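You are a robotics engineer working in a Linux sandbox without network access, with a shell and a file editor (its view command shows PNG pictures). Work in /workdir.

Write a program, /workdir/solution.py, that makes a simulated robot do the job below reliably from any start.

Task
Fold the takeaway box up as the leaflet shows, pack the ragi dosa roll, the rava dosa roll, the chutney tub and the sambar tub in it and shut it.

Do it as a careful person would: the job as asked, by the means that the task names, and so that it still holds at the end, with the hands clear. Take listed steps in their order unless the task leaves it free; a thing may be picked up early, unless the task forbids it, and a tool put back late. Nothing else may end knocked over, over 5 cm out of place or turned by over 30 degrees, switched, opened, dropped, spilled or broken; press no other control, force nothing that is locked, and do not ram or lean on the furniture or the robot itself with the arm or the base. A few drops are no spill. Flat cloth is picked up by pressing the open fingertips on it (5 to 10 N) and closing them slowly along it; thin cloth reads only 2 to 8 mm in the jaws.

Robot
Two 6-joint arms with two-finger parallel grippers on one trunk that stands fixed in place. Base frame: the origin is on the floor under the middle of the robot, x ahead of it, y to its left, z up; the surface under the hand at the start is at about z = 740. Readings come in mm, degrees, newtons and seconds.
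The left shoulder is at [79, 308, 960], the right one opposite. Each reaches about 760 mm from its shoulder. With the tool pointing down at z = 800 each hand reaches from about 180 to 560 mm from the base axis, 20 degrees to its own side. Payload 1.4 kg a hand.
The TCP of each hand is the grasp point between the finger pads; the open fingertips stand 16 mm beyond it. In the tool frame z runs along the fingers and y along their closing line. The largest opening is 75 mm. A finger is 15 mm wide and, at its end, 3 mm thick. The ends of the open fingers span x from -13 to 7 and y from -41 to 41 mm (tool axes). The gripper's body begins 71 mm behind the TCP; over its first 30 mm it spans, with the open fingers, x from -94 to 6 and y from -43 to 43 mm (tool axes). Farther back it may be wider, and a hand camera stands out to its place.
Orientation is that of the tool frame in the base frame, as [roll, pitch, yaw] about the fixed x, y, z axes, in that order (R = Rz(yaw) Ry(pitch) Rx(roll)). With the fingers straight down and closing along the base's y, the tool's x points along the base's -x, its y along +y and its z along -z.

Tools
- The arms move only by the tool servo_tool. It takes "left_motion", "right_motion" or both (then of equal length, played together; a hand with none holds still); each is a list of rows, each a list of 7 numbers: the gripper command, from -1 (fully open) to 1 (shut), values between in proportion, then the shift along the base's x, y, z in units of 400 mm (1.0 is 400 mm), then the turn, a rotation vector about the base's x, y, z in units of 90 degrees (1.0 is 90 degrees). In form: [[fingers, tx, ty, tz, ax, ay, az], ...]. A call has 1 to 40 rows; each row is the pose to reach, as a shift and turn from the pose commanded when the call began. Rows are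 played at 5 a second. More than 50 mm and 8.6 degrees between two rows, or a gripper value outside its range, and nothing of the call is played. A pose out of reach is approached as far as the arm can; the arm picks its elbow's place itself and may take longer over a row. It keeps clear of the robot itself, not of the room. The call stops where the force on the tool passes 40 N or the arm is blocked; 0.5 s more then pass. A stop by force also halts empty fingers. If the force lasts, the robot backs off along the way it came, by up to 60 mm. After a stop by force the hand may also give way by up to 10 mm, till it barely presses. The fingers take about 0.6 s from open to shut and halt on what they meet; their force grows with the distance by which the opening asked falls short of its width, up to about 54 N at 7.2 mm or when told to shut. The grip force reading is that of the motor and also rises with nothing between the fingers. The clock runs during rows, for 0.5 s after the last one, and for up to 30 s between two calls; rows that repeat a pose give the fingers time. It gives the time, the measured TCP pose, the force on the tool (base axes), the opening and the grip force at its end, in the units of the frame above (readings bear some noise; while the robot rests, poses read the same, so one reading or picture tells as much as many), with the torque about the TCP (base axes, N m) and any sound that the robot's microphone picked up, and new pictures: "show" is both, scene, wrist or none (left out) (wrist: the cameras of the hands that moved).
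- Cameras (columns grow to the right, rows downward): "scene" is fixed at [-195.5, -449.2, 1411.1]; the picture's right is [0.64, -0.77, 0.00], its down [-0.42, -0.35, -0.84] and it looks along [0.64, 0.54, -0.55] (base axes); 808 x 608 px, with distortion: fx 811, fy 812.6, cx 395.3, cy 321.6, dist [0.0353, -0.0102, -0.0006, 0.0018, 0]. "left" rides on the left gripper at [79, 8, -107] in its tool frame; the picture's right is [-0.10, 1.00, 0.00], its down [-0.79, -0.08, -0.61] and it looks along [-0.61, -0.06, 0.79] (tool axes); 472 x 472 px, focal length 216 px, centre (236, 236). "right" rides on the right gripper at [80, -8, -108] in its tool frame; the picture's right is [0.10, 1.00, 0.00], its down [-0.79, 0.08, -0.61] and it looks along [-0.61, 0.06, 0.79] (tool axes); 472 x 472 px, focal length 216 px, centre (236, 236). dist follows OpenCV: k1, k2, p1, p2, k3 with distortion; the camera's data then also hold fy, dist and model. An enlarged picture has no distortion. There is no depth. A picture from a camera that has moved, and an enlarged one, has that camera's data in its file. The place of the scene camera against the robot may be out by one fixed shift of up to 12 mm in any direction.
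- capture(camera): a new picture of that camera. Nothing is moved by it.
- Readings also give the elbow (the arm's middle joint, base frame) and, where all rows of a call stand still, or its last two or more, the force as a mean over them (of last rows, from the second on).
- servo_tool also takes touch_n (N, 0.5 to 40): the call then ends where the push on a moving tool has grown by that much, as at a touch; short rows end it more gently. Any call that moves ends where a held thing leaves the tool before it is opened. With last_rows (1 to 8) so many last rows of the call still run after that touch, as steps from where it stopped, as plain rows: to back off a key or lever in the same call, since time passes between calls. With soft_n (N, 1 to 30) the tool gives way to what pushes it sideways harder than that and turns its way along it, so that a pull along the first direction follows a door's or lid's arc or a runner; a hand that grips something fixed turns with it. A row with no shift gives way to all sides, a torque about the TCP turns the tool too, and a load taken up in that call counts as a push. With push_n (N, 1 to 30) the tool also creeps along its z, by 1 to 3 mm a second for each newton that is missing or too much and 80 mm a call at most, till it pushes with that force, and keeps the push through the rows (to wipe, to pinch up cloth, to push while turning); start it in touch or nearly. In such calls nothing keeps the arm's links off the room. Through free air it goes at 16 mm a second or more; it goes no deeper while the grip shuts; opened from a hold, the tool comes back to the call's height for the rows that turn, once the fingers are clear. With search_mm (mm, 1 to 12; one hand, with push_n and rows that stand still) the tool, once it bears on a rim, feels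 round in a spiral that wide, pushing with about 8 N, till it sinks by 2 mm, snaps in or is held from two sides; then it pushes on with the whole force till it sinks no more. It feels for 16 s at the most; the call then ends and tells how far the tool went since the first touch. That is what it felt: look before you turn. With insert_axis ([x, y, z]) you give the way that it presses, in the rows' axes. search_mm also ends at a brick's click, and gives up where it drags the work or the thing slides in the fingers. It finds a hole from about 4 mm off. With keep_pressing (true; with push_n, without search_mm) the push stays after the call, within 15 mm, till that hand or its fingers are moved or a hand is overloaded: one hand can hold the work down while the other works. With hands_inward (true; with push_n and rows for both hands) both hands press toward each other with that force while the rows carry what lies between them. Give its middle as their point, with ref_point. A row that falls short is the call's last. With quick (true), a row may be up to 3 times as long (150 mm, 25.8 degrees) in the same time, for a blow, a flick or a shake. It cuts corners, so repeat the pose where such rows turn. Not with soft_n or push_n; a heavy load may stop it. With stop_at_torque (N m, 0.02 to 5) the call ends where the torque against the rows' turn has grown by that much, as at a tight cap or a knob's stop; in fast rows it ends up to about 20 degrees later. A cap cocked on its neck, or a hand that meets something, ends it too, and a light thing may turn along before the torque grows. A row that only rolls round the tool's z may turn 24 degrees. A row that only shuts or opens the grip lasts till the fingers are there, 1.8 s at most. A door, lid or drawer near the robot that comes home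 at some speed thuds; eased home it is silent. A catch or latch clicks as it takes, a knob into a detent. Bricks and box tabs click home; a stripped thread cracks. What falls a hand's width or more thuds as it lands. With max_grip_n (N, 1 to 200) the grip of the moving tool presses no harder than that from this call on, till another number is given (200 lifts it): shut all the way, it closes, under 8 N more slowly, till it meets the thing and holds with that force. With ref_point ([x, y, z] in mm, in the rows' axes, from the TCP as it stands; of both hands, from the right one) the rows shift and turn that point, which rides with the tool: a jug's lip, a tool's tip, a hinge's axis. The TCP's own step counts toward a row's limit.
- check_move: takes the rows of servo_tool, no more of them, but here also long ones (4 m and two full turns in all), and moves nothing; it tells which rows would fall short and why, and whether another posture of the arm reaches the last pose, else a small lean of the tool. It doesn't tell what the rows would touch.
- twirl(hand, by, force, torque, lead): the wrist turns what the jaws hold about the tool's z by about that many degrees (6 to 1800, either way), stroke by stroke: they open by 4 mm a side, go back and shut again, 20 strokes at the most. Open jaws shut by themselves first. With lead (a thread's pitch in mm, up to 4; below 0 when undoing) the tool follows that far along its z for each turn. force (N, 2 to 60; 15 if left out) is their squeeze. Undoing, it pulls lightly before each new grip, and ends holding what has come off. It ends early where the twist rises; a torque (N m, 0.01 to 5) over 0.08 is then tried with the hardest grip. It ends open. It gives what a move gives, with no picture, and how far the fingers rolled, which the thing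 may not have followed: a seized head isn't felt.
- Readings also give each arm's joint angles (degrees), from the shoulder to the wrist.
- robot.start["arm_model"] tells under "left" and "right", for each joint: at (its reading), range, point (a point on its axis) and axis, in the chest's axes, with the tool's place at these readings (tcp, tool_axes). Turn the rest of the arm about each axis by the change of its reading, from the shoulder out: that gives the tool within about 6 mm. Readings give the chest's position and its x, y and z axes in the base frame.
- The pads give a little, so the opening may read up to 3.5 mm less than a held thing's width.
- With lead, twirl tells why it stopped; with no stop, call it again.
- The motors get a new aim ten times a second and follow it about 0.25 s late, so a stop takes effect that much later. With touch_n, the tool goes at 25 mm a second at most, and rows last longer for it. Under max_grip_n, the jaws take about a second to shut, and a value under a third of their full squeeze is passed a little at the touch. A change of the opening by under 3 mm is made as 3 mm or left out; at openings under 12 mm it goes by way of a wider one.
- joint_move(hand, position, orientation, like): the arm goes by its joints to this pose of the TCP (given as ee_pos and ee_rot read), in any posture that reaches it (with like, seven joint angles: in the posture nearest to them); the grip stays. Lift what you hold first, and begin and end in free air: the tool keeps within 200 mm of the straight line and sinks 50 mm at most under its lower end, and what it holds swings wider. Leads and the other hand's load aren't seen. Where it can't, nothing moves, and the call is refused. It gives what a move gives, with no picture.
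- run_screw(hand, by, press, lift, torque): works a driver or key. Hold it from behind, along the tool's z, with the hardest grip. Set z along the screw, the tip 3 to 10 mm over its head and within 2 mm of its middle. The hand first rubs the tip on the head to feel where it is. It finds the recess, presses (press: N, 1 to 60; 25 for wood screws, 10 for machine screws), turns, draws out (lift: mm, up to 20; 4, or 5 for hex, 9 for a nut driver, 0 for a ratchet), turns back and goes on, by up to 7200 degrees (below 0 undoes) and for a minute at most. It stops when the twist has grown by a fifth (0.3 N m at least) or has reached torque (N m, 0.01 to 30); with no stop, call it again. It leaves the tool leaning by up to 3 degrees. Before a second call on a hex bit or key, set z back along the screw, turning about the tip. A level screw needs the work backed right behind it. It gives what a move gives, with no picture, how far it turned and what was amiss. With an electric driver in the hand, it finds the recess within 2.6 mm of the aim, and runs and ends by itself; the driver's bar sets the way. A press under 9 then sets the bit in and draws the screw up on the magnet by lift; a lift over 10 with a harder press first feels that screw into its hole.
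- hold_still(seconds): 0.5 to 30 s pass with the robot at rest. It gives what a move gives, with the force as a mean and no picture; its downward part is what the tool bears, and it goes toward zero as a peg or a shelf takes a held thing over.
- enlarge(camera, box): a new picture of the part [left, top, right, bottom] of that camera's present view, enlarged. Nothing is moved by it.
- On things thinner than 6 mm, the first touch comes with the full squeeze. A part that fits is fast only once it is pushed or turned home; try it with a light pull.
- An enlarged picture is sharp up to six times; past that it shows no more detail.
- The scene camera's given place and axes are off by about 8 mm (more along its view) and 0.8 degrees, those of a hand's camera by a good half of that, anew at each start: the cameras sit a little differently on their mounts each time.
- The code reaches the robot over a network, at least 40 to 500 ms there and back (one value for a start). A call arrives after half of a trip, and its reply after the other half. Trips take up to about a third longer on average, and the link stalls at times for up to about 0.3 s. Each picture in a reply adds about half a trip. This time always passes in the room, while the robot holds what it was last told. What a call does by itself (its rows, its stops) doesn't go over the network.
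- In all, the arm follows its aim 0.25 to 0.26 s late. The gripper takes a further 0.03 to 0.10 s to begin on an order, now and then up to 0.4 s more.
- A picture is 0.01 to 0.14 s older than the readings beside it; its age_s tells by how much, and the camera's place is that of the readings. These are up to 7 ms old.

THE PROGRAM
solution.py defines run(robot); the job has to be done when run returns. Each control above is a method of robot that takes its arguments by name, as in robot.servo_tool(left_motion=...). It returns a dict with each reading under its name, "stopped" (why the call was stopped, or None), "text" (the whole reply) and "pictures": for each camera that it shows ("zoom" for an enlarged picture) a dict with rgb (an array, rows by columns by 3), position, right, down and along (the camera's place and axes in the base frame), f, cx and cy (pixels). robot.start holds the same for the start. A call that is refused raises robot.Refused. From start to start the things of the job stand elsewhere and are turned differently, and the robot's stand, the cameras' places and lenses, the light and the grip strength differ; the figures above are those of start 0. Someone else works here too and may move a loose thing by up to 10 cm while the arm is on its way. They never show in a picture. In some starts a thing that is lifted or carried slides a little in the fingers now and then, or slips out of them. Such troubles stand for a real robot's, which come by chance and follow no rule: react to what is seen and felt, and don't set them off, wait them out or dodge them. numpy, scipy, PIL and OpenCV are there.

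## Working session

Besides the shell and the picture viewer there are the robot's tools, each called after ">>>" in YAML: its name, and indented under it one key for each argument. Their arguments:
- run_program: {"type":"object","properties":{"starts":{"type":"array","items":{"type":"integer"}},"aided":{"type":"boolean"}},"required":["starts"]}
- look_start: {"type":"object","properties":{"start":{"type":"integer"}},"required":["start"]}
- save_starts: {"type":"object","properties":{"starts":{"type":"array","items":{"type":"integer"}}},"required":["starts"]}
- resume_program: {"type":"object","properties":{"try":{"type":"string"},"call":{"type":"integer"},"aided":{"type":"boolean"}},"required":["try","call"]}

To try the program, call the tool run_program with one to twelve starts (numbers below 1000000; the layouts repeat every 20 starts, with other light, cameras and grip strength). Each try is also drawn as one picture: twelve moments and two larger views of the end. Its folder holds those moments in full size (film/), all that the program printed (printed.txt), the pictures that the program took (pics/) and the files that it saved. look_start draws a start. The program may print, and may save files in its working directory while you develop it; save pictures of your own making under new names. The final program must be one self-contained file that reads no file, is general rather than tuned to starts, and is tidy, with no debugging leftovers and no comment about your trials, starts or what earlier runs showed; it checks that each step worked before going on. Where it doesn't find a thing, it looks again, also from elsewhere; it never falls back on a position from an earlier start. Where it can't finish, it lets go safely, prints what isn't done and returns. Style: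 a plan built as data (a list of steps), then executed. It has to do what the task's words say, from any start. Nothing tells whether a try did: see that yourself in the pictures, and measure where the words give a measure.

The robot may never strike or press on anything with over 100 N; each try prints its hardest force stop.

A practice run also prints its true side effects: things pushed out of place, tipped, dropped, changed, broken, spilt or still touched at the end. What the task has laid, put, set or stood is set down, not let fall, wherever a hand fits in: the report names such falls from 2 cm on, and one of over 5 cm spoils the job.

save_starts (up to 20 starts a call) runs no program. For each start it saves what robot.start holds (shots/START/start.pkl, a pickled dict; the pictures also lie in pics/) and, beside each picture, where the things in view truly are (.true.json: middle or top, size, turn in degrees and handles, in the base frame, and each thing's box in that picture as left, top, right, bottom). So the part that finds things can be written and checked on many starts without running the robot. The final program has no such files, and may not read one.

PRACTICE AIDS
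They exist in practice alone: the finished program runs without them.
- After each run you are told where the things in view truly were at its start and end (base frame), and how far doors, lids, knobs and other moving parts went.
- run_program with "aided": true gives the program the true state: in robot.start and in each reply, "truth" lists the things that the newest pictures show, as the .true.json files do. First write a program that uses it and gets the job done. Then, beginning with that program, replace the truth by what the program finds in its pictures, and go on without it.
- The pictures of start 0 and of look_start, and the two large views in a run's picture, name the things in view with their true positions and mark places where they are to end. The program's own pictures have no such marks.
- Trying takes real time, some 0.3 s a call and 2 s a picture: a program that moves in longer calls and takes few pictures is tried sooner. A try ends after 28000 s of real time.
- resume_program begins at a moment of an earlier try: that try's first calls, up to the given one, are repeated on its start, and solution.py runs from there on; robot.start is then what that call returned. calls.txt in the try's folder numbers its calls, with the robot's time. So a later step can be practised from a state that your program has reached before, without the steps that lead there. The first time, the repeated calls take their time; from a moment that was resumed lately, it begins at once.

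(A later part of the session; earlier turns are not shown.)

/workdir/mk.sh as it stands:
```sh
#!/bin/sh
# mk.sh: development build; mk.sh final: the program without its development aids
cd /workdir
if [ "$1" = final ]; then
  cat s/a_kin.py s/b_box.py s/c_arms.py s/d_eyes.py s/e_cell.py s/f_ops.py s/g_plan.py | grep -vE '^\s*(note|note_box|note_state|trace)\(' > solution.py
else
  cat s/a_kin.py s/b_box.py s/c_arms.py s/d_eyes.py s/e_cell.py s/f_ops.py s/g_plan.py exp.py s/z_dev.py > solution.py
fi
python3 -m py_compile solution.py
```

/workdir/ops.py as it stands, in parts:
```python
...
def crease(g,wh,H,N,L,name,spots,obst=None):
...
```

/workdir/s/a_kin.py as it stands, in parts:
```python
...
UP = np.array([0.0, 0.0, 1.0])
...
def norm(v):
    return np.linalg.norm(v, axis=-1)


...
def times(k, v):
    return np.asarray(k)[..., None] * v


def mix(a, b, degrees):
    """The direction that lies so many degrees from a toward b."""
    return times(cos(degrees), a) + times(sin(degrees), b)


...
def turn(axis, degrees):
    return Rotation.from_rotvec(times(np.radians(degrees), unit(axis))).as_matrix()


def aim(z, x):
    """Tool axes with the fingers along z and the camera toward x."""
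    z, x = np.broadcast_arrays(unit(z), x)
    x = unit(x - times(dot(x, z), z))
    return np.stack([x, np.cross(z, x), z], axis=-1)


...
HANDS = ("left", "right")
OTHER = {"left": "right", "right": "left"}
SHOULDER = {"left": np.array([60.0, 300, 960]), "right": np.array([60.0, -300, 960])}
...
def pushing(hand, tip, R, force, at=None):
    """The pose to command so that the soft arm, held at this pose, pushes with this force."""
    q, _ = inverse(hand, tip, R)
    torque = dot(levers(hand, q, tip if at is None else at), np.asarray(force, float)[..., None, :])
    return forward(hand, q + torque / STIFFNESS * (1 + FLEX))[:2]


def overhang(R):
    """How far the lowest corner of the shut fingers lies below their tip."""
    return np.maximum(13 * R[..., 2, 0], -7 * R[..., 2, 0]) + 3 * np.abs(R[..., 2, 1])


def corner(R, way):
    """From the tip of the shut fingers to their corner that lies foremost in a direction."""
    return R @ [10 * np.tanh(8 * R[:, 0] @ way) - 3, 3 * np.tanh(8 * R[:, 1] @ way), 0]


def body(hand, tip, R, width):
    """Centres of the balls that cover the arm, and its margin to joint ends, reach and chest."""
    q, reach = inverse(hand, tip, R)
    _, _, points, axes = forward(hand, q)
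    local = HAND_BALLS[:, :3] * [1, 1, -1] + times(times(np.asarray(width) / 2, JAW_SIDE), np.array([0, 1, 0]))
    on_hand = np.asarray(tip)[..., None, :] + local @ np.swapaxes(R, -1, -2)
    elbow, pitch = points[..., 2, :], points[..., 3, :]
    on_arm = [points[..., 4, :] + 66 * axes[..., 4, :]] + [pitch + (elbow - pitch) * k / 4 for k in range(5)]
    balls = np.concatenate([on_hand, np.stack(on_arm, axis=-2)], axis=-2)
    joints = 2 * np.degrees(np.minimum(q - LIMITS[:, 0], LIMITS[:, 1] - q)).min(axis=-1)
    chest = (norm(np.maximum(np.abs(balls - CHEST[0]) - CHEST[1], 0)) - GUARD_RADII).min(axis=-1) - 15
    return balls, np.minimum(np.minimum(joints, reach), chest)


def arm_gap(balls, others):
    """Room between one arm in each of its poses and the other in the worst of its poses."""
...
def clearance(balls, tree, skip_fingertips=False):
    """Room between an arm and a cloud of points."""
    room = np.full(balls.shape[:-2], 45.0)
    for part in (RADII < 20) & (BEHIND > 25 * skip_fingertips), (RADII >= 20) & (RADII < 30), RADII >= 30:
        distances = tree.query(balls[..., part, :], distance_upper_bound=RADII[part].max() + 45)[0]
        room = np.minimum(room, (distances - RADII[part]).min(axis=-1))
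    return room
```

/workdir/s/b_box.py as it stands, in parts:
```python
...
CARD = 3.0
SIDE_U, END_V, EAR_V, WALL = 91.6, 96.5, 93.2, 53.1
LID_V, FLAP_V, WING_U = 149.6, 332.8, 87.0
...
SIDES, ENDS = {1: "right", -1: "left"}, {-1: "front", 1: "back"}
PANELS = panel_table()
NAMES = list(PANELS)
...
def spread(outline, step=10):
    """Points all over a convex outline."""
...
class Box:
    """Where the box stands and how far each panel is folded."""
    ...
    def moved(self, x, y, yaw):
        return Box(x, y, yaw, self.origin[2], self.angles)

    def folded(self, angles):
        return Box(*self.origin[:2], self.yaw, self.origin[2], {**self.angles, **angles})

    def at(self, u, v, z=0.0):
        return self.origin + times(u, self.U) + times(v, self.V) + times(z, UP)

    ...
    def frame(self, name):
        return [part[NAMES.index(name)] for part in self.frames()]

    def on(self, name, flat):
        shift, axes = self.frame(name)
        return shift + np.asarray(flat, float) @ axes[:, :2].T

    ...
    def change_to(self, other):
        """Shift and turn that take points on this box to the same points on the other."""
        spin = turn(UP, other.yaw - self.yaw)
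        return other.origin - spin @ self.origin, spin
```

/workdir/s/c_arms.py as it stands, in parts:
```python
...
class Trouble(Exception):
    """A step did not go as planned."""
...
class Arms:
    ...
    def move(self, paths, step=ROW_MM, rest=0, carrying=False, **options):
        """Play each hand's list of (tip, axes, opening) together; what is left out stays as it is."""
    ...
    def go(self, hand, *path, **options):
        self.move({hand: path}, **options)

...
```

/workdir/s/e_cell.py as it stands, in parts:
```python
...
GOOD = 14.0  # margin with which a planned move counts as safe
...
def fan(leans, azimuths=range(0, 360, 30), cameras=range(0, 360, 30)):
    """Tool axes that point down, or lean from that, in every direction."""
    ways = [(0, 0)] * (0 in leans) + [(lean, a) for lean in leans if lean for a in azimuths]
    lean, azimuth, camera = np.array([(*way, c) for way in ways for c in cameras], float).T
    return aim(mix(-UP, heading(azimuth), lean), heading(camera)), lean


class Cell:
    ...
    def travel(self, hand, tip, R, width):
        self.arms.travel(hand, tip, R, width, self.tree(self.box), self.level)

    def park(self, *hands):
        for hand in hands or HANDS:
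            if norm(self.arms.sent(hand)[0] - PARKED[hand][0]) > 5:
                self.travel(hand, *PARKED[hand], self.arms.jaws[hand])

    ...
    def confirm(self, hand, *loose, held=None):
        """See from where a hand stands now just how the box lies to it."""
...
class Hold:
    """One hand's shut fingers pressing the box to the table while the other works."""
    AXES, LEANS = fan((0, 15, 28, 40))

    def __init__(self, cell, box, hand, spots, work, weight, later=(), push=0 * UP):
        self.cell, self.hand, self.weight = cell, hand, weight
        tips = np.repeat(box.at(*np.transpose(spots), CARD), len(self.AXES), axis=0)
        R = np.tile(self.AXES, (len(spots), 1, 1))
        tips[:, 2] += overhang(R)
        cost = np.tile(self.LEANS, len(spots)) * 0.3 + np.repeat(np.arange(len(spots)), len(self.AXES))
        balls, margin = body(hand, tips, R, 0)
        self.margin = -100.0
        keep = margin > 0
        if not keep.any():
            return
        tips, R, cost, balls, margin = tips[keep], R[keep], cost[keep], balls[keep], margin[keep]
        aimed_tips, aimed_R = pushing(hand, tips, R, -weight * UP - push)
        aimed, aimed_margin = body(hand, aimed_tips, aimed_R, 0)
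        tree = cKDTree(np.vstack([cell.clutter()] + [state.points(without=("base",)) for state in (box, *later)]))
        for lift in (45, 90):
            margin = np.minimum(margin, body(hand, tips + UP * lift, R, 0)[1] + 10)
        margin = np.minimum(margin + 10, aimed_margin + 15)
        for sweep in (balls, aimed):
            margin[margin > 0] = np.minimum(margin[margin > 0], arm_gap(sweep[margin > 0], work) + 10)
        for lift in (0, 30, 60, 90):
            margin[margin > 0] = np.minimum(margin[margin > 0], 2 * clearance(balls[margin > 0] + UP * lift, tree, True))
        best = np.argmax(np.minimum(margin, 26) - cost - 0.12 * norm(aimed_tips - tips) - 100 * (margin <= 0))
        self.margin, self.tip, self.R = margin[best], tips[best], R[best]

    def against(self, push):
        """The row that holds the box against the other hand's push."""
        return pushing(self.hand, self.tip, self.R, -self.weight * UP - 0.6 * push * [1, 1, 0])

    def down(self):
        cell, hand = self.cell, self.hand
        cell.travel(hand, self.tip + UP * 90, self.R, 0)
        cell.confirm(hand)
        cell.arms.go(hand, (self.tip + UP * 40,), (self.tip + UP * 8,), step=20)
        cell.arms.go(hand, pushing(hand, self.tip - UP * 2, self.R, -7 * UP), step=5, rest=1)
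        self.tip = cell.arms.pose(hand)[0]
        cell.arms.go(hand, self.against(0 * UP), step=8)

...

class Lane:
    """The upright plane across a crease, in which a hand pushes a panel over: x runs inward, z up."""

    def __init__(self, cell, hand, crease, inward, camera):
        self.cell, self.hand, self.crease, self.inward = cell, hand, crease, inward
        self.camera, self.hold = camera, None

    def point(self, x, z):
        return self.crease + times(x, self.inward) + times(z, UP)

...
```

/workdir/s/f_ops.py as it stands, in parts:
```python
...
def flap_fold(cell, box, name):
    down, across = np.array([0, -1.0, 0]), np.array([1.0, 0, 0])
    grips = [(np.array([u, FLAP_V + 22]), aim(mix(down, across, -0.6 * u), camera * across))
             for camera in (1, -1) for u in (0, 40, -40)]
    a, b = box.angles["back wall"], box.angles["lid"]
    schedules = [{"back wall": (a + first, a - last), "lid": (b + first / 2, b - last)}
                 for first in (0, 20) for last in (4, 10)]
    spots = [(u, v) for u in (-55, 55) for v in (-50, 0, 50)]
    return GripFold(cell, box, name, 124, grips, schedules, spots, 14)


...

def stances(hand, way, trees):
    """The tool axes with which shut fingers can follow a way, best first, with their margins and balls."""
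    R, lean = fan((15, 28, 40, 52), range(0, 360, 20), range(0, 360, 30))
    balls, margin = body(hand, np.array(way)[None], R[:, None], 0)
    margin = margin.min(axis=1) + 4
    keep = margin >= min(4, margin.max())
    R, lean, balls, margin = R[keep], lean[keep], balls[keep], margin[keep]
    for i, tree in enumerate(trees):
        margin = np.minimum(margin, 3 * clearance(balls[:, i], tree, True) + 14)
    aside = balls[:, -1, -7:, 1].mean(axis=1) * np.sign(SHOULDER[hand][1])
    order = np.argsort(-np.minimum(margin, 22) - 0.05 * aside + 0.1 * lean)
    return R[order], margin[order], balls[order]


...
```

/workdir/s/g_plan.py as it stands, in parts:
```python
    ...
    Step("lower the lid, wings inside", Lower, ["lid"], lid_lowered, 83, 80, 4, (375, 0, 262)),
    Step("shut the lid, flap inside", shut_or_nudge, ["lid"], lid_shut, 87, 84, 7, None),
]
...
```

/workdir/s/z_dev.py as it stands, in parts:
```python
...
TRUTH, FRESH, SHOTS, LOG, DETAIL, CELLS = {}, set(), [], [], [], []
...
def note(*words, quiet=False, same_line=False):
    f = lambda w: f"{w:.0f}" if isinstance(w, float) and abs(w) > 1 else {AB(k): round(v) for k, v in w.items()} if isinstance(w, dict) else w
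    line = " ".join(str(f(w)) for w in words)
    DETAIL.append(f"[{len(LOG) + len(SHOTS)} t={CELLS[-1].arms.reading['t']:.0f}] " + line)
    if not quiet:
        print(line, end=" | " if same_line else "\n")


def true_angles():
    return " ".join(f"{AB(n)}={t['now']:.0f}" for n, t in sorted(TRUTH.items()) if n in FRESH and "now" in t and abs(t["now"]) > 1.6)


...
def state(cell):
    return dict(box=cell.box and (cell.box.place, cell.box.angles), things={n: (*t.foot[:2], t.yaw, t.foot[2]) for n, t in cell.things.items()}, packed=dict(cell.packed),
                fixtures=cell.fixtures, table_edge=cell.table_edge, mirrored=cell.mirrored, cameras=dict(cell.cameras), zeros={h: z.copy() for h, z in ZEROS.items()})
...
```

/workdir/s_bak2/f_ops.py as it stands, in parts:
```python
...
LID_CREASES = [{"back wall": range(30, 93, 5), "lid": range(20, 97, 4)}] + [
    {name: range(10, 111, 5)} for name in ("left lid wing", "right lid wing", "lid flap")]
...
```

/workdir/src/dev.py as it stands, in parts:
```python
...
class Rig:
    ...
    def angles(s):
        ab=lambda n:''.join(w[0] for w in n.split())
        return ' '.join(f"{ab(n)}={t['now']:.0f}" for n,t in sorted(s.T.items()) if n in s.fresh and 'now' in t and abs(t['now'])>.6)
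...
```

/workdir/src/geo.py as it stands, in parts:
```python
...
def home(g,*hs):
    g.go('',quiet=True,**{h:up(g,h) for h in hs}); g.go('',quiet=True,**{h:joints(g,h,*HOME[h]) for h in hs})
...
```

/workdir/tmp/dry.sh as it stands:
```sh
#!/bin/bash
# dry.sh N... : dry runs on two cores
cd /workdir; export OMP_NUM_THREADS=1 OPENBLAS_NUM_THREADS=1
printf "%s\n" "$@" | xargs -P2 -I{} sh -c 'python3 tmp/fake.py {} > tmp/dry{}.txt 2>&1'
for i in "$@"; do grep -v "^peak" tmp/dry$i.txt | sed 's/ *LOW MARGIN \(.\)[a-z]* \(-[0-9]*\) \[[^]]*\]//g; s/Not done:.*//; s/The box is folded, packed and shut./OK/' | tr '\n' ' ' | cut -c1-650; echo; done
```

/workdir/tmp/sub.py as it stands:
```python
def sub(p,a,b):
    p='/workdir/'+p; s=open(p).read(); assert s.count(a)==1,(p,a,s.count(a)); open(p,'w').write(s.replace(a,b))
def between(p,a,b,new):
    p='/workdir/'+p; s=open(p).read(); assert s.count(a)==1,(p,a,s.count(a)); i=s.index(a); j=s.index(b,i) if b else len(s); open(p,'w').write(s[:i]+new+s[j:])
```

```bash
cd /workdir && grep -v "spot\|lane" runs/071_start5/detail.txt | tail -22 | cut -c1-200 | head -16
```

```text
[687 t=1787] bw=79 lbe=89 llw=79 ls=89 l=49 lf=62 rbe=90 rlw=84 rs=90 wt=88 [324.0, -8.0, 741.0] [346.8   3.6]
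[688 t=1789] bw=80 lbe=89 llw=78 ls=89 l=49 lf=61 rbe=89 rlw=84 rs=90 wt=88 [284.0, -8.0, 741.0] [338.    5.2]
[697 t=1812] survey [325. -18. 287.] [48.6  7.2  0.7] [0.34, 0.52] fw=89 wt=88 iw=94 bw=85 l=13 lf=99 rs=92 rlw=77 rfe=90 rbe=90 ls=92 llw=88(76) lfe=91 lbe=88
[703 t=1830] survey [319. -15. 285.] [43.2 10.1 -1.1] [0.75, 0.82] fw=3(90) wt=90 iw=2(91) bw=102 l=-14 lf=62 rs=92 rlw=96(78) rbe=142(89) ls=89 llw=79(76) lbe=136(87)
[703 t=1830] 1830s l 16 (37)
[703 t=1830] arrange lid [319.2 -14.9 284.9] 10 None
[709 t=1873] bw=73 lbe=88 llw=76 ls=89 l=50 lf=57 rbe=89 rlw=88 rs=89 wt=88 [280.0, -14.0, 741.0] [310.5 -17.2]
[710 t=1875] bw=75 lbe=88 llw=75 ls=89 l=51 lf=57 rbe=89 rlw=110 rs=89 wt=88 [262.0, -32.0, 741.0] [298.9 -20.3]
[711 t=1878] bw=78 lbe=89 llw=74 ls=89 l=50 lf=57 rbe=89 rlw=131 rs=89 wt=88 [237.0, -48.0, 741.0] [290.2 -22.6]
[720 t=1902] survey [271. -15. 289.] [41.6 11.5 -0.7] [0.42, 0.62] wt=91(88) bw=100 l=-10(38) lf=55 rs=92 rlw=107(79) rbe=141(89) ls=89 llw=92(74) lbe=136(87)
[726 t=1920] survey [254. -20. 288.] [25.4  7.2 -1.7] [0.58, 0.73] wt=91(88) bw=90 l=-5(38) lf=81(57) rs=92(89) rlw=99(79) rfe=-9 rbe=83(89) ls=90 llw=74 lfe=154 lbe=37(87)
[732 t=1952] survey [256. -22. 289.] [27.4  5.  -1.1] [0.64, 0.79] wt=91(88) bw=88 l=-1(38) lf=82(57) rs=91 rlw=64(78) rfe=-8 rbe=83(89) ls=90 llw=88(74) lfe=154 lbe=37(87)
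[732 t=1952] 1952s l 29 (38)
[732 t=1952] arrange lid [256.4 -22.  288.9] 10 None
[738 t=1994] bw=73 lbe=88 llw=74 ls=89 l=46 lf=57 rbe=89 rlw=92 rs=89 wt=88 [228.0, -26.0, 741.0] [247.8 -24.9]
[739 t=1997] bw=83 lbe=89 llw=73 ls=89 l=47 lf=57 rbe=89 rlw=98 rs=89 wt=88 [224.0, -28.0, 741.0] [236.5 -28.8]
```

```bash
cd /workdir && python3 tmp/fz.py 071_start5 1760 1792 | cut -c1-260; echo; python3 tmp/fz.py 072_start6 1455 1478 | cut -c1-260
```

```text
1762 r u=162 s=231 d=150 z=290 Z=[-0.64, -0.76, -0.13] X=[-0.8, 0.6, 0.3] cmd 161,232,150 bw=43 l=38 llw=76 rlw=78 lf=63 
1767 bw=43 l=38 llw=76 rlw=78 lf=63 
1774 r u=113 s=118 d=10 z=156 Z=[-0.58, -0.8, 0.13] X=[-0.7, 0.6, 0.4] cmd 112,118,11 bw=43 l=38 llw=76 rlw=78 lf=63 
1776 r u=97 s=140 d=36 z=166 Z=[-0.58, -0.62, 0.53] X=[-0.7, 0.7, 0.1] cmd 96,141,37 bw=65 l=46 llw=76 rlw=78 lf=63 
1780 l u=-93 s=122 d=-15 z=169 Z=[0.49, -0.84, 0.24] X=[0.3, 0.4, 0.8] cmd -93,121,-15 r u=97 s=140 d=37 z=166 Z=[-0.58, -0.62, 0.53] X=[-0.7, 0.7, 0.1] bw=65 l=46 llw=76 rlw=78 lf=63 
1781 l u=-79 s=121 d=-0 z=163 Z=[0.49, -0.83, 0.25] X=[0.3, 0.4, 0.8] cmd -80,121,-1 r u=97 s=140 d=37 z=166 Z=[-0.58, -0.62, 0.53] X=[-0.7, 0.7, 0.1] bw=65 l=46 llw=76 rlw=78 lf=63 
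1783 l u=-69 s=122 d=5 z=160 Z=[0.51, -0.83, 0.25] X=[0.4, 0.5, 0.8] cmd -67,125,6 r u=64 s=144 d=30 z=171 Z=[-0.59, -0.59, 0.55] X=[-0.7, 0.7, 0.1] cmd 61,144,29 bw=65 l=48 llw=78 rlw=83 lf=62 
1785 l u=-71 s=128 d=12 z=152 Z=[0.51, -0.75, 0.42] X=[0.4, 0.6, 0.7] cmd -69,130,14 r u=57 s=150 d=30 z=161 Z=[-0.59, -0.47, 0.66] X=[-0.7, 0.7, -0.1] cmd 55,152,29 bw=77 l=47 llw=80 rlw=88 lf=62 
1787 l u=-71 s=110 d=12 z=133 Z=[0.53, -0.66, 0.53] X=[0.2, 0.7, 0.7] cmd -72,111,16 r u=45 s=146 d=33 z=149 Z=[-0.66, -0.47, 0.58] X=[-0.7, 0.7, -0.2] cmd 48,145,42 bw=79 l=49 llw=79 rlw=84 lf=62 
1789 l u=-70 s=70 d=10 z=102 Z=[0.52, -0.61, 0.59] X=[0.0, 0.7, 0.7] cmd -71,71,17 r u=31 s=135 d=34 z=138 Z=[-0.74, -0.49, 0.46] X=[-0.7, 0.6, -0.4] cmd 42,119,54 bw=80 l=49 llw=78 rlw=84 lf=61 
1792 l u=-119 s=74 d=-42 z=137 Z=[0.49, -0.7, 0.52] X=[0.0, 0.6, 0.8] cmd -119,74,-42 r u=62 s=135 d=34 z=151 Z=[-0.65, -0.62, 0.43] X=[-0.8, 0.6, -0.3] cmd 62,134,35 bw=72 l=49 llw=76 rlw=78 lf=61 

1455 bw=41 l=31 llw=77 rlw=68 lf=66 
1458 l u=-128 s=131 d=12 z=165 Z=[0.75, -0.51, -0.42] X=[-0.0, -0.6, 0.8] cmd -127,129,13 bw=41 l=31 llw=77 rlw=68 lf=66 
1460 l u=-128 s=131 d=12 z=165 Z=[0.75, -0.51, -0.42] X=[-0.0, -0.6, 0.8] r u=139 s=133 d=5 z=164 Z=[-0.64, -0.72, -0.26] X=[-0.2, -0.1, 1.0] cmd 140,131,5 bw=41 l=31 llw=77 rlw=68 lf=66 
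1462 l u=-99 s=127 d=19 z=163 Z=[0.75, -0.51, -0.42] X=[0.0, -0.6, 0.8] cmd -98,127,20 r u=104 s=129 d=15 z=164 Z=[-0.64, -0.72, -0.26] X=[-0.2, -0.1, 1.0] cmd 104,128,14 bw=41 l=31 llw=77 rlw=68 lf=66 
1464 l u=-83 s=128 d=10 z=165 Z=[0.76, -0.54, -0.37] X=[0.0, -0.6, 0.8] cmd -74,131,15 r u=87 s=130 d=5 z=166 Z=[-0.64, -0.74, -0.21] X=[-0.2, -0.1, 1.0] cmd 79,134,7 bw=44 l=32 llw=92 rlw=87 lf=66 
1467 l u=-82 s=126 d=10 z=168 Z=[0.76, -0.65, -0.04] X=[0.0, -0.1, 1.0] cmd -74,133,13 r u=88 s=126 d=6 z=169 Z=[-0.64, -0.74, 0.21] X=[-0.2, 0.4, 0.9] cmd 80,131,4 bw=63 l=42 llw=92 rlw=90 lf=66 
1468 l u=-82 s=126 d=11 z=154 Z=[0.76, -0.64, 0.14] X=[-0.0, 0.2, 1.0] cmd -75,132,12 r u=89 s=124 d=8 z=155 Z=[-0.64, -0.65, 0.41] X=[-0.2, 0.7, 0.7] cmd 82,128,4 bw=78 l=44 llw=92 rlw=90 lf=66 
1470 l u=-83 s=128 d=44 z=133 Z=[0.75, -0.64, 0.16] X=[0.0, 0.3, 1.0] cmd -77,134,44 r u=89 s=126 d=36 z=135 Z=[-0.64, -0.63, 0.45] X=[-0.2, 0.7, 0.7] cmd 82,128,33 bw=78 l=48 llw=93 rlw=90 lf=66 
1472 l u=-83 s=130 d=52 z=111 Z=[0.75, -0.61, 0.26] X=[0.0, 0.4, 0.9] cmd -77,135,53 r u=89 s=126 d=45 z=113 Z=[-0.64, -0.55, 0.53] X=[-0.2, 0.8, 0.6] cmd 83,127,42 bw=78 l=56 llw=94 rlw=89 lf=66 
1473 l u=-83 s=131 d=52 z=91 Z=[0.75, -0.56, 0.34] X=[0.0, 0.5, 0.8] cmd -77,137,52 r u=89 s=127 d=45 z=94 Z=[-0.65, -0.47, 0.6] X=[-0.2, 0.9, 0.4] cmd 84,127,43 bw=78 l=65 llw=95 rlw=89 lf=66 
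1474 l u=-82 s=134 d=53 z=76 Z=[0.75, -0.52, 0.41] X=[0.0, 0.6, 0.8] cmd -76,139,52 r u=89 s=127 d=45 z=79 Z=[-0.65, -0.4, 0.65] X=[-0.2, 0.9, 0.3] cmd 85,127,44 bw=78 l=72 llw=95 rlw=89 lf=66 
1475 l u=-90 s=123 d=70 z=76 Z=[0.74, -0.58, 0.33] X=[0.0, 0.5, 0.9] cmd -90,123,70 r u=98 s=118 d=63 z=78 Z=[-0.64, -0.49, 0.59] X=[-0.2, 0.9, 0.5] cmd 99,116,65 bw=78 l=63 llw=88 rlw=87 lf=66 
1476 l u=-119 s=122 d=69 z=76 Z=[0.74, -0.59, 0.32] X=[0.0, 0.5, 0.9] cmd -117,123,71 r u=126 s=118 d=63 z=78 Z=[-0.64, -0.49, 0.59] X=[-0.2, 0.9, 0.5] cmd 126,116,65 bw=78 l=63 llw=88 rlw=87 lf=66 
```

```bash
cd /workdir && for p in "5 1165 1166.4" "5 1223 1224.4" "8 1051 1052.4" "8 1119 1120.4" "10 1235 1236.4" "12 1072 1073.4" "17 1177 1178.4" "6 1115 1116.4" "15 948 949.4"; do set -- $p; echo -n "$1: "; python3 tmp/fz.py 072_start$1 $2 $3 | tail -1 | cut -c1-250; done
```

```text
5: 1166 l u=-41 s=101 d=-103 z=184 Z=[0.38, -0.51, -0.77] X=[0.9, 0.2, 0.3] cmd -62,104,-120 r u=57 s=95 d=175 z=4 Z=[-0.11, -0.92, 0.38] X=[1.0, -0.0, 0.3] bw=47 l=82 llw=74 rlw=76 lf=100 
5: 1224 l u=-48 s=-148 d=145 z=3 Z=[-0.24, -0.64, -0.73] X=[0.9, -0.4, 0.1] r u=49 s=166 d=21 z=146 Z=[-0.4, 0.44, -0.81] X=[0.9, 0.2, -0.4] cmd 48,169,22 bw=11 l=36 llw=75 rlw=76 lf=120 
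8: 1052 l u=-61 s=111 d=-104 z=180 Z=[0.36, -0.42, -0.83] X=[0.9, 0.2, 0.3] cmd -73,106,-107 r u=44 s=49 d=200 z=4 Z=[-0.01, -0.94, 0.35] X=[1.0, -0.0, -0.1] bw=42 l=71 llw=69 rlw=82 lf=101 
8: 1120 l u=-57 s=163 d=16 z=112 Z=[0.39, 0.49, -0.78] X=[0.9, -0.2, 0.3] cmd -56,171,18 r u=47 s=-173 d=98 z=1 Z=[0.01, -0.55, -0.84] X=[0.9, -0.4, 0.3] bw=10 l=22 llw=69 rlw=82 lf=125 
10: 1236 l u=-47 s=180 d=17 z=176 Z=[0.37, 0.26, -0.89] X=[0.9, -0.1, 0.3] cmd -63,180,10 r u=50 s=-53 d=155 z=7 Z=[0.12, -0.8, -0.58] X=[0.9, 0.3, -0.3] bw=-0 l=70 llw=69 rlw=78 lf=101 
12: 1073 l u=-44 s=105 d=-105 z=184 Z=[0.38, -0.46, -0.8] X=[0.9, 0.2, 0.3] cmd -61,105,-118 r u=50 s=70 d=179 z=5 Z=[-0.06, -0.87, 0.5] X=[0.7, -0.4, -0.6] bw=45 l=76 llw=72 rlw=77 lf=100 
17: 1177 l u=-65 s=52 d=197 z=4 Z=[0.06, -0.98, 0.17] X=[-0.9, 0.0, 0.3] r u=36 s=119 d=-90 z=187 Z=[-0.4, -0.42, -0.81] X=[-0.9, 0.2, 0.4] cmd 39,133,-102 bw=47 l=68 llw=77 rlw=76 lf=101 
6: 1116 l u=-49 s=-87 d=166 z=5 Z=[-0.17, -0.86, -0.48] X=[0.9, -0.3, 0.2] r u=39 s=161 d=-43 z=178 Z=[-0.4, 0.23, -0.89] X=[0.9, 0.1, -0.4] cmd 40,162,-45 bw=43 l=30 llw=79 rlw=69 lf=120 
15: 949 l u=-46 s=136 d=-103 z=174 Z=[0.38, -0.0, -0.92] X=[-0.9, -0.0, -0.4] cmd -46,136,-102 r u=51 s=-59 d=170 z=4 Z=[0.24, -0.96, -0.18] X=[-0.9, -0.3, 0.3] bw=60 l=25 llw=73 rlw=78 lf=123 
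```

```bash
cd /workdir && cat > tmp/t1.py <<'E'
import sys; sys.path.insert(0,'/workdir/tmp')
from sh import *
box=Box(365,0,270,740,{**dict.fromkeys(["left side","right side"],90),"left lid wing":72,"right lid wing":72,"back wall":40,"lid":30})
down, across = np.array([0, -1.0, 0]), np.array([1.0, 0, 0])
for u,camera in ((-40,1),(-40,-1),(0,1),(-20,1),(-20,-1)):
    grip=(np.array([u, FLAP_V + 22]), aim(mix(down, across, -0.6 * u), camera * across))
    out=[]
    for f in (60,80,90,100,110,124):
        st=box.folded({"lid flap":f}); sh,ax=st.frame("lid flap")
        tip,R=sh+ax[:,:2]@grip[0],ax@grip[1]
        pts=np.vstack([st.on(n,spread(PANELS[n][3],3)) for n in NAMES if "wing" in n])
        out.append(round(float(clearance(body("left",tip,R,3)[0],cKDTree(pts)))))
    print(u,camera,out)
E
python3 tmp/t1.py; for p in "10 1292 1293.4" "12 1130 1131.4" "17 1240 1241.4"; do set -- $p; echo -n "$1: "; python3 tmp/fz.py 072_start$1 $2 $3 | tail -1 | cut -c1-250; done
```

```text
-40 1 [41, 25, 18, 11, 7, 2]
-40 -1 [45, 42, 36, 30, 27, 23]
0 1 [45, 45, 45, 45, 45, 34]
-20 1 [45, 36, 29, 24, 18, 6]
-20 -1 [45, 45, 45, 45, 45, 40]
10: 1293 l u=-44 s=165 d=32 z=83 Z=[0.39, 0.57, -0.73] X=[0.9, -0.2, 0.3] cmd -43,171,36 r u=-55 s=-144 d=51 z=5 Z=[0.01, -0.33, -0.94] X=[-0.9, -0.4, 0.1] bw=-0 l=18 llw=69 rlw=78 lf=122 
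12: 1131 l u=-52 s=-177 d=105 z=4 Z=[-0.0, -0.54, -0.84] X=[-0.3, -0.8, 0.5] r u=50 s=155 d=13 z=102 Z=[-0.4, 0.48, -0.78] X=[0.9, 0.2, -0.3] cmd 49,161,18 bw=8 l=24 llw=73 rlw=77 lf=127 
17: 1241 l u=-48 s=158 d=29 z=146 Z=[0.39, 0.4, -0.83] X=[-0.9, 0.2, -0.4] cmd -50,165,30 r u=48 s=-163 d=127 z=1 Z=[-0.0, -0.68, -0.73] X=[0.9, 0.2, -0.2] bw=18 l=25 llw=77 rlw=76 lf=118 
```

```bash
cd /workdir && cp -r s s_bak3 && cat tmp/sub.py && cat tmp/fake.py | head -80 && cat > tmp/new.txt <<'E'
class Clamp:
    """An open hand astride an edge of the lid: one finger on the lid, the other's pad against what hangs from it."""

    def __init__(self, hand, point, away, R, width, share):
        """R: tool axes as to the lid when that is turned by 130 degrees; share: how much the hand turns along with it."""
        self.hand, self.point, self.away, self.R, self.width, self.share = hand, point, np.array([*away, 0.0]), R, width, share

    def axes(self, state):
        """The tool's axes and its closing line, outward, in the lid's frame."""
        R = turn([1, 0, 0], (self.share - 1) * (state.angles["back wall"] + state.angles["lid"] - 130)) @ self.R
        return R, times(np.sign(R[..., 1] @ self.away), R[..., 1])

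    def depth(self, state):
        """How far from the crease the pad bears."""
        R, jaws = self.axes(state)
        return self.width * jaws[..., 2] - overhang(R * [[1], [1], [-1]], 0) + corner(R, -self.away)[..., 2] - CARD / 2

    def pose(self, state, gap, above=0, width=None):
        """The pose with one finger so high over the lid and the other so far outside the crease."""
        R, jaws = self.axes(state)
        span, (shift, axes) = times(self.width if width is None else width, jaws), state.frame("lid")
        out = gap - (span + corner(R, -self.away)) @ self.away
        tip = [*self.point, 0] + times(out, self.away) - times(CARD / 2 + above + overhang(R * [[1], [1], [-1]], 0), UP) + span / 2
        return shift + tip @ axes.T, axes @ R
E
```

```text
def sub(p,a,b):
    p='/workdir/'+p; s=open(p).read(); assert s.count(a)==1,(p,a,s.count(a)); open(p,'w').write(s.replace(a,b))
def between(p,a,b,new):
    p='/workdir/'+p; s=open(p).read(); assert s.count(a)==1,(p,a,s.count(a)); i=s.index(a); j=s.index(b,i) if b else len(s); open(p,'w').write(s[:i]+new+s[j:])
"""offline dry run: ideal arms, box follows the program's expectations"""
import sys,pickle,time,json,glob,os
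sys.path.insert(0,'/workdir/tmp'); os.chdir('/workdir')
src=open('/workdir/solution.py').read(); G={}; exec(src,G); globals().update({k:v for k,v in G.items() if not k.startswith('__')})
from lay2 import truth
def known(i):
    """what the robot saw of this layout in its latest run"""
    for f in sorted(glob.glob('runs/*/states.pkl'))[::-1]:
        if int(f.split('start')[1].split('/')[0])%20==i:
            S=pickle.load(open(f,'rb'))
            if S and S[0][1].startswith('stand the') : return S[0][2]
class Fake:
    class Refused(Exception): pass
    def __init__(s,i):
        s.start=pickle.load(open(f'shots/{i}/start.pkl','rb')); s.r=dict(s.start); s.T=truth(i); s.calls=0; s.i=i
    def servo_tool(s,**k):
        r=dict(s.r); s.calls+=1
        for h in HANDS:
            m=k.get(h+'_motion')
            if not m: continue
            m=np.array(m); assert len(m)<=40
            P=np.vstack([[0,0,0],m[:,1:4]*400]); Rr=Rotation.from_rotvec(np.vstack([[0,0,0],m[:,4:]*np.pi/2]))
            assert norm(np.diff(P,axis=0)).max()<=50 and np.degrees((Rr[1:]*Rr[:-1].inv()).magnitude()).max()<=8.6
            R0=Rotation.from_euler('xyz',r[h+'_ee_rot'],degrees=True); Rs=(Rr*R0).as_matrix(); tips=r[h+'_ee_pos']+P+Rs@TIP
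            mg=body(h,tips,Rs,0)[1][1:].min()
            if mg<-3: print(' LOW MARGIN',h,round(mg),tips[-1],end='')
            r[h+'_ee_pos']=r[h+'_ee_pos']+P[-1]; r[h+'_ee_rot']=(Rr[-1]*R0).as_euler('xyz',degrees=True)
            if 'max_grip_n' in k: s.least={4.5:32,9:56}.get(k['max_grip_n'],2); s.h=h
            r[h+'_width']=max(s.least if getattr(s,'h',0)==h else 2,(1-m[-1,0])*37.5)
        r['t']+=len(m if m is not None else k['left_motion'])/5+.8; r['text']=''; r['stopped']=None; r.pop('truth',None); s.r=r; return r
def explore(cell,offset):
    T=cell.robot.T; b=T['takeaway box']; k=known(cell.robot.i)
    if k:
        restore(cell,k)
        for z in ZEROS.values(): z[:]=0
    else:
        cell.box=Box(*b['centre'][:2],b['yaw'],740); cell.fixtures=np.array([[2000.,0,0]]); cell.table_edge=150; print('(no leaflet)',end='')
        for n in PLACES: cell.things[n]=Thing(n,*T[n]['centre'][:2],T[n]['yaw'],740+4*('roll' in n))
        a,c=cell.things['ragi dosa roll'],cell.things['rava dosa roll']; cell.things['platter']=Thing('platter',*((a.foot+c.foot)/2)[:2],a.yaw,740)
    cell.park()
def spot_(cell,name,views,least=0):
    w=cell.work; cell.things[name]=w.thing; return True
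_take=Pack.take
def take(w): w.cell.work=w; _take(w)
_prun=Pack.run
def prun(w): _prun(w); w.cell.packed[w.name]=(*PLACES[w.name],0)
Pack.take,Pack.run=take,prun
Cell.explore=explore; Cell.spot=spot_; Cell.look=lambda *a:None; Cell.survey=Cell.confirm=lambda *a,**k:None
G['trace']=lambda *a:0; SideFold.lift=SideFold.pry=lambda *a:True
Lane.feel_table=lambda s,x,l,w:s.put(x,0,l,w)
def note_(*w,quiet=False,same_line=False):
    if w[0]=='arrange': print(AB(w[1] or 'N O N E'),'%.0f'%w[3],*(['->%.0f,%.0f,%.0f'%tuple(w[4])] if w[4] is not None else []),end=' | ',flush=True)
G['note']=note_
if __name__=='__main__':
  for i in map(int,sys.argv[1:]):
    t=time.time(); f=Fake(i); print(f'== {i}',end=' ')
    G['_run'](f)
    print('   calls',f.calls,'cpu',round(time.time()-t))
  import resource; print('peak MB',resource.getrusage(resource.RUSAGE_SELF).ru_maxrss//1024)
```

```bash
cd /workdir && cat > tmp/e.py <<'E'
import sys; sys.path.insert(0,'/workdir/tmp')
from sub import *
between('s/f_ops.py','def stances(hand, way, trees):',None,'''def lid_turn(box):
    return box.angles["back wall"] + box.angles["lid"]


class Clamp:
    """An open hand astride an edge of the lid: one finger on the lid, the other's pad against what hangs from it."""
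    AXES = fan((20, 30, 40, 50, 60, 70), range(0, 360, 15), range(0, 360, 10))[0] * [[1], [-1], [-1]]

    def __init__(self, hand, point, away, way, depths, shares):
        """way: (box, tree, gap, above) all along the work; shares: how much the hand may turn along with the lid."""
        self.hand, self.point, self.away = hand, np.array([*point, 0.0]), np.array([*away, 0.0])
        bearing = [state for state, _, gap, _ in way if gap < 0]
        self.middle, self.margin, best = (lid_turn(bearing[0]) + lid_turn(bearing[-1])) / 2, -100.0, (-1e9, None)
        for self.width, self.share in itertools.product((52, 63, 74), shares):
            self.R = self.AXES
            for state in bearing[0], bearing[-1]:
                R, span = self.axes(state)
                depth = (span + self.pad_end(R, -self.away) - self.pad_end(R, UP))[:, 2] - CARD / 2
                self.R = self.R[(depths[0] < depth) & (span[:, 2] < depths[1]) & (span @ self.away > 0.7 * self.width)
                                & (R[..., 2] @ self.away < -0.25) & (R[:, 2, 2] > 0.25)]
            margin, swept = np.full(len(self.R), 40.0), []
            for state, tree, gap, above in way if len(self.R) else ():
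                balls, room = body(hand, *self.pose(state, gap, above), self.width)
                margin = np.minimum.reduce([margin, room + 4, 3 * clearance(balls, tree, True) + 18])
                swept.append(balls)
            aside = swept and swept[-2][:, -7:, 1].mean(axis=1) * np.sign(SHOULDER[hand][1])
            for i in np.argsort(-np.minimum(margin, 24) - 0.03 * np.array(aside))[:1]:
                score = min(margin[i], 24) + 0.03 * aside[i]
                if score > best[0]:
                    best = score, (self.R[i], self.width, self.share, margin[i], np.array(swept)[:, i])
        if best[1]:
            self.R, self.width, self.share, self.margin, self.balls = best[1]

    @staticmethod
    def pad_end(R, way):
        """From the middle of a pad's edge to the end of it that lies foremost in a direction."""
        return times(10 * np.tanh(8 * R[..., 0] @ way) - 3, R[..., 0])

    def axes(self, state):
        """The tool's axes, and the line from the finger on the lid to the other, in the lid's frame."""
        R = turn([1, 0, 0], (self.share - 1) * (lid_turn(state) - self.middle)) @ self.R
        return R, times(self.width * np.sign(R[..., 1] @ self.away), R[..., 1])

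    def pose(self, state, gap, above=0):
        """The pose with one finger so high over the lid and the other so far outside the crease."""
        (R, span), (shift, axes) = self.axes(state), state.frame("lid")
        tip = self.point + gap * self.away - self.pad_end(R, -self.away) - span / 2
        tip[..., 2] = span[..., 2] / 2 - self.pad_end(R, UP)[..., 2] - CARD / 2 - above
        return shift + tip @ axes.T, axes @ R

    def row(self, state, gap, above=0, push=0):
        return (*pushing(self.hand, *self.pose(state, gap, above), state.frame("lid")[1] @ self.away * -push), self.width)

    def short(self, arms, state, gap):
        """How far the hand stays outside a pose, and how far above it."""
        miss = arms.pose(self.hand)[0] - self.pose(state, gap)[0]
        return miss @ state.frame("lid")[1] @ self.away, miss[2]


class Lower:
    """Lower the lid with both hands holding the wings in, till the wings are between the sides."""
    SINKING = [(76, 43), (83, 46), (88, 51), (90, 58), (90, 66)]
    SLIDE = 14.0  # how far the lid draws the box along
    loose = LID_CREASES

    def __init__(self, cell, box, name):
        self.cell, self.margin = cell, -100.0
        rising, sinking = self.states(box)
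        way = [(rising[0], 34, 24), (rising[0], 24, 0), (rising[-1], 34, 24), (rising[-1], 24, 0),
               (sinking[0], -7, 0), (sinking[2], -7, 0), (sinking[-1], -7, 0), (sinking[-1], 30, 30)]
        way = [(state, cell.tree(state), gap, above) for state, gap, above in way]
        sides = {hand: int(np.sign(box.U[1] * SHOULDER[hand][1])) or 1 for hand in HANDS}

        def clamp(hand, way):
            return Clamp(hand, (sides[hand] * WING_U, LID_V + 124), (sides[hand], 0), way, (23, 40), (0, 0.35))

        for first in HANDS:
            clamps = clamp(first, way[:2] + way[3:]), clamp(OTHER[first], way[2:])
            margin = min(clamp.margin for clamp in clamps)
            if margin > max(self.margin, 0):
                margin = min(margin, *(arm_gap(clamps[0].balls[i], clamps[1].balls[i]) + 14 for i in (-4, -3, -2)))
            if margin > self.margin:
                self.margin, self.clamps = margin, clamps
            if self.margin >= GOOD:
                break
        if self.margin > 0:
            self.margin = min(self.margin, max(Shut(cell, sinking[-1], name).margin, 0) + 6)

    def states(self, box):
        """The box on the lid's way up to where the wings are squeezed in, and on its way down from there."""
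        first = np.array([box.angles["back wall"], box.angles["lid"]])
        lid = np.clip(first[1] + 9, 40, 50)
        rising = [box.folded({"back wall": a, "lid": b}) for a, b in np.linspace(first, (max(108 - lid, first[0]), lid), 5)]
        inside = rising[-1].folded({f"{side} lid wing": 100 for side in SIDES.values()})
        return rising, [inside] + [inside.moved(*(box.origin - k * self.SLIDE * box.V)[:2], box.yaw).folded({"back wall": a, "lid": b})
                                   for k, (a, b) in zip(np.linspace(0, 1, len(self.SINKING)), self.SINKING)]

    def run(self):
        cell, arms, (first, second) = self.cell, self.cell.arms, self.clamps
        note("lower", self.margin, *[(c.hand, c.width, c.share, c.R.round(2).T.tolist()) for c in self.clamps], quiet=True)
        cell.travel(first.hand, *first.row(cell.box, 34, 24))
        cell.confirm(first.hand, "back wall", "lid")
        rising = self.states(cell.box)[0]
        arms.go(first.hand, first.row(cell.box, 34, 20), first.row(cell.box, 24, 10), *(first.row(state, 24) for state in rising), step=15)
        cell.box = rising[-1]
        cell.travel(second.hand, *second.row(cell.box, 34, 24))
        cell.confirm(second.hand)
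        sinking = self.states(rising[0].moved(*cell.box.place))[1]
        arms.go(second.hand, second.row(cell.box, 24, 8), step=15)
        arms.move({c.hand: [c.row(sinking[0], 16), c.row(sinking[0], -7, 0, 7)] for c in self.clamps}, step=7, rest=1)
        for state in sinking:
            arms.move({c.hand: [c.row(state, -7, 0, 7)] for c in self.clamps}, step=10, rest=1)
            note("down", true_angles(), TRUTH.get("takeaway box", {}).get("centre"), state.place, *[np.array(c.short(arms, state, -7)) for c in self.clamps], quiet=True)
            if min(c.short(arms, state, -7)[1] for c in self.clamps) > 6:
                break
        arms.move({c.hand: [c.row(state, 8), c.row(state, 22, 12), c.row(state, 30, 30)] for c in self.clamps}, step=10)
        cell.box = state.folded({"back wall": 87, "lid": 60, "left lid wing": 89, "right lid wing": 89})


class Shut:
    """One hand stands behind the box while the other tucks the flap in and presses the lid home."""
    loose = LID_CREASES

    def __init__(self, cell, box, name):
        self.cell, self.margin = cell, -100.0
        way = [(box, 30, 30), (self.state(box, 69, box.angles["lid flap"]), 28, 0), (self.state(box, 69), -12, 0),
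               (self.state(box, 81), -12, 0), (self.state(box, 81), 10, 40)]
        way = [(state, cell.tree(state), gap, above) for state, gap, above in way]
        for u, hand in itertools.product((0, -30, 30), HANDS):
            clamp = Clamp(hand, (u, FLAP_V), (0, 1), way, (20, 28), (1,))
            if clamp.margin > max(self.margin, 0):
                hold = Hold(cell, box, OTHER[hand], [(u, END_V + CARD)], clamp.balls, 12, facing=-box.V)
                if min(clamp.margin, hold.margin) > self.margin:
                    self.margin, self.clamp, self.hold = min(clamp.margin, hold.margin), clamp, hold
            if self.margin >= GOOD:
                break

    @staticmethod
    def state(box, lid, flap=110):
        return box.folded({"back wall": 90, "lid": lid, "lid flap": flap})

    def tuck(self):
        """Bend the flap in and lower it behind the front wall; where it lands on the wall, bend it farther."""
        arms, clamp, box = self.cell.arms, self.clamp, self.cell.box
        start, high = self.state(box, max(lid_turn(box) - 89, 69)), self.state(box, 69)
        arms.go(clamp.hand, clamp.row(box, 28, 12), clamp.row(start, 28), step=10, rest=1)
        for gap, push in ((-11, 7), (-15, 10), (-19, 13)):
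            arms.go(clamp.hand, clamp.row(start, gap / 2, 0, push / 2), clamp.row(high, gap, 0, push), step=6, rest=2)
            for start in [self.state(box, lid) for lid in (73, 77, 79, 81)]:
                note("in", true_angles(), TRUTH.get("takeaway box", {}).get("centre"), np.array(clamp.short(arms, start, gap)), quiet=True)
                arms.go(clamp.hand, clamp.row(start, gap, 0, push), step=6, rest=1)
                if clamp.short(arms, start, gap)[1] > 5:
                    break
            else:
                note("in", true_angles(), TRUTH.get("takeaway box", {}).get("centre"), np.array(clamp.short(arms, start, gap)), quiet=True)
                return arms.go(clamp.hand, clamp.row(start, 0), clamp.row(start, 10, 6), clamp.row(start, 10, 30), step=8)
        raise Trouble("the flap does not go in")

    def run(self):
        cell, arms, clamp, hand = self.cell, self.cell.arms, self.clamp, self.clamp.hand
        note("shut", self.margin, hand, clamp.point, clamp.width, clamp.R.round(2).T.tolist(), self.hold.R[:, 2].round(2).tolist(), quiet=True)
        self.hold.down()
        cell.travel(hand, *clamp.row(cell.box, 30, 30))
        cell.confirm(hand, "back wall", "lid", "lid flap")
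        if lid_turn(cell.box) < 171 or cell.box.angles["lid flap"] < 80:
            self.tuck()
        R = clamp.pose(self.state(cell.box, 81), 0)[1]
        cell.box = self.state(cell.box, 90, 90)
        spot = cell.box.on("lid", (clamp.point[0], FLAP_V - 35)) + UP * (CARD / 2 + overhang(R))
        arms.go(hand, (spot + UP * 45, R, 0), rest=3)
        note("off", true_angles(), TRUTH.get("takeaway box", {}).get("centre"), quiet=True)
        arms.go(hand, (spot + UP * 8,), pushing(hand, spot, R, -5 * UP), step=6, rest=2)
        note("home", true_angles(), TRUTH.get("takeaway box", {}).get("centre"), arms.pose(hand)[0] - spot, quiet=True)
        arms.go(hand, (spot + UP * 5, R), (spot + UP * 60,), step=12)
        self.hold.off()
        note("free", true_angles(), TRUTH.get("takeaway box", {}).get("centre"), quiet=True)
''')
sub('s/g_plan.py','shut_or_nudge, ["lid"], lid_shut, 87, 84, 7, None','Shut, ["lid"], lid_shut, 87, 84, 5, None')
# Hold as a backstop
sub('s/e_cell.py','''    """One hand's shut fingers pressing the box to the table while the other works."""''','''    """One hand's shut fingers pressing the box to the table, or standing as a stop for it, while the other works."""''')
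sub('s/e_cell.py','''later=(), push=0 * UP):
        self.cell, self.hand, self.weight = cell, hand, weight
        tips = np.repeat(box.at(*np.transpose(spots), CARD), len(self.AXES), axis=0)
        R = np.tile(self.AXES, (len(spots), 1, 1))
        tips[:, 2] += overhang(R)
''','''later=(), push=0 * UP, facing=0 * UP):
        """facing: for a stop, the way from it to the box."""
        self.cell, self.hand, self.weight, self.box, self.aside = cell, hand, weight, box, -16 * facing
        tips = np.repeat(box.at(*np.transpose(spots), CARD * (1 - norm(facing))), len(self.AXES), axis=0)
        R = np.tile(self.AXES, (len(spots), 1, 1))
        tips += times(overhang(R), UP) - times(overhang(R, facing), facing)
''')
sub('s/e_cell.py','''        for lift in (45, 90):
            margin = np.minimum(margin, body(hand, tips + UP * lift, R, 0)[1] + 10)''','''        for lift in (45, 90):
            margin = np.minimum(margin, body(hand, tips + self.aside + UP * lift, R, 0)[1] + 10)''')
sub('s/e_cell.py','''2 * clearance(balls[margin > 0] + UP * lift, tree, True))''','''2 * clearance(balls[margin > 0] + self.aside + UP * lift, tree, True))''')
between('s/e_cell.py','''    def down(self):
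        cell, hand = self.cell, self.hand''','class Lane:','''    def down(self, *loose):
        cell, hand = self.cell, self.hand
        cell.travel(hand, self.tip + self.aside + UP * 90, self.R, 0)
        cell.confirm(hand, *loose)
        shift, spin = self.box.change_to(cell.box)
        tip = spin @ self.tip + shift
        cell.arms.go(hand, (tip + self.aside + UP * 40,), (tip + self.aside + UP * 8,), (tip + UP * 8,), step=16)
        cell.arms.go(hand, pushing(hand, tip - UP * 2, self.R, -7 * UP), step=5, rest=1)
        self.tip = cell.arms.pose(hand)[0]
        cell.arms.go(hand, self.against(0 * UP), step=8)

    def off(self):
        self.cell.park(OTHER[self.hand])
        tip = self.cell.arms.pose(self.hand)[0]
        self.cell.arms.go(self.hand, (tip, self.R), (tip + UP * 8,), (tip + self.aside + UP * 10,), (tip + self.aside + UP * 90,), step=16)


''')
between('s/a_kin.py','def overhang(R):','def body(','''def overhang(R, way=-UP):
    """How far the foremost corner of the shut fingers lies beyond their tip, downward or in some other direction."""
    x, y = R[..., 0] @ way, R[..., 1] @ way
    return np.maximum(7 * x, -13 * x) + 3 * np.abs(y)


''')
# flap: keep the broad side of the fingers off the wings
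sub('s/f_ops.py','''    grips = [(np.array([u, FLAP_V + 22]), aim(mix(down, across, -0.6 * u), camera * across))
             for camera in (1, -1) for u in (0, 40, -40)]''','''    grips = [(np.array([camera * u, FLAP_V + 22]), aim(mix(down, across, -0.6 * camera * u), camera * across))
             for camera in (1, -1) for u in (0, 25, 40)]  # off the middle, the fingers' broad side faces away from the wing''')
sub('s/f_ops.py','''[{"back wall": (a + first, a - last), "lid": (b + first / 2, b - last)}''','''[{"back wall": (a + first, a - last), "lid": (b + first / 2, b - last / 2)}''')
sub('s/f_ops.py','grips, schedules, spots, 14)','grips, schedules, spots, 18)')
E
python3 tmp/e.py; grep -n "corner(" s/*.py; ./mk.sh; tmp/dry.sh 5 6
```

```text
== 5 rs 32 | ls 15 ->350,60,170 |lbe 33 ->390,40,180 | lfe 31 | rfe 30 | rfe 30 | rbe 20 | rbe 24 | fw 32 | bw 26 ->390,100,180 | rlw 17 ->365,0,260 | llw 17 ->365,-40,280 | lf 18 |rdr 25 | rdr 28 | ct 44 | st 25 | l 21 | l 25 | lid: the flap does not go in l 25 | lid: the flap does not go in l 25 | lid: the flap does not go in l 25 | lid: the flap does not go in l 25 | lid: the flap does not go in Stopped, as it did not come out as it should.     calls 459 cpu 38 

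== 6 ls 18 |rs 24 ->390,120,150 | rfe 44 | lbe 18 | lbe 18 | lfe 15 ->350,140,160 | lfe 30 |rbe 20 ->410,180,170 | rbe 25 ->410,80,210 | fw 30 ->430,120,200 | bw 16 ->370,180,170 | rlw 14 ->365,0,260 | llw 14 ->365,-40,280 | lf 21 | rdr 25 | rdr 28 | ct 44 | st 30 | l 21 | l 25 | lid: the flap does not go in l 25 | lid: the flap does not go in l 25 | lid: the flap does not go in l 25 | lid: the flap does not go in l 25 | lid: the flap does not go in Stopped, as it did not come out as it should.     calls 502 cpu 52 
```

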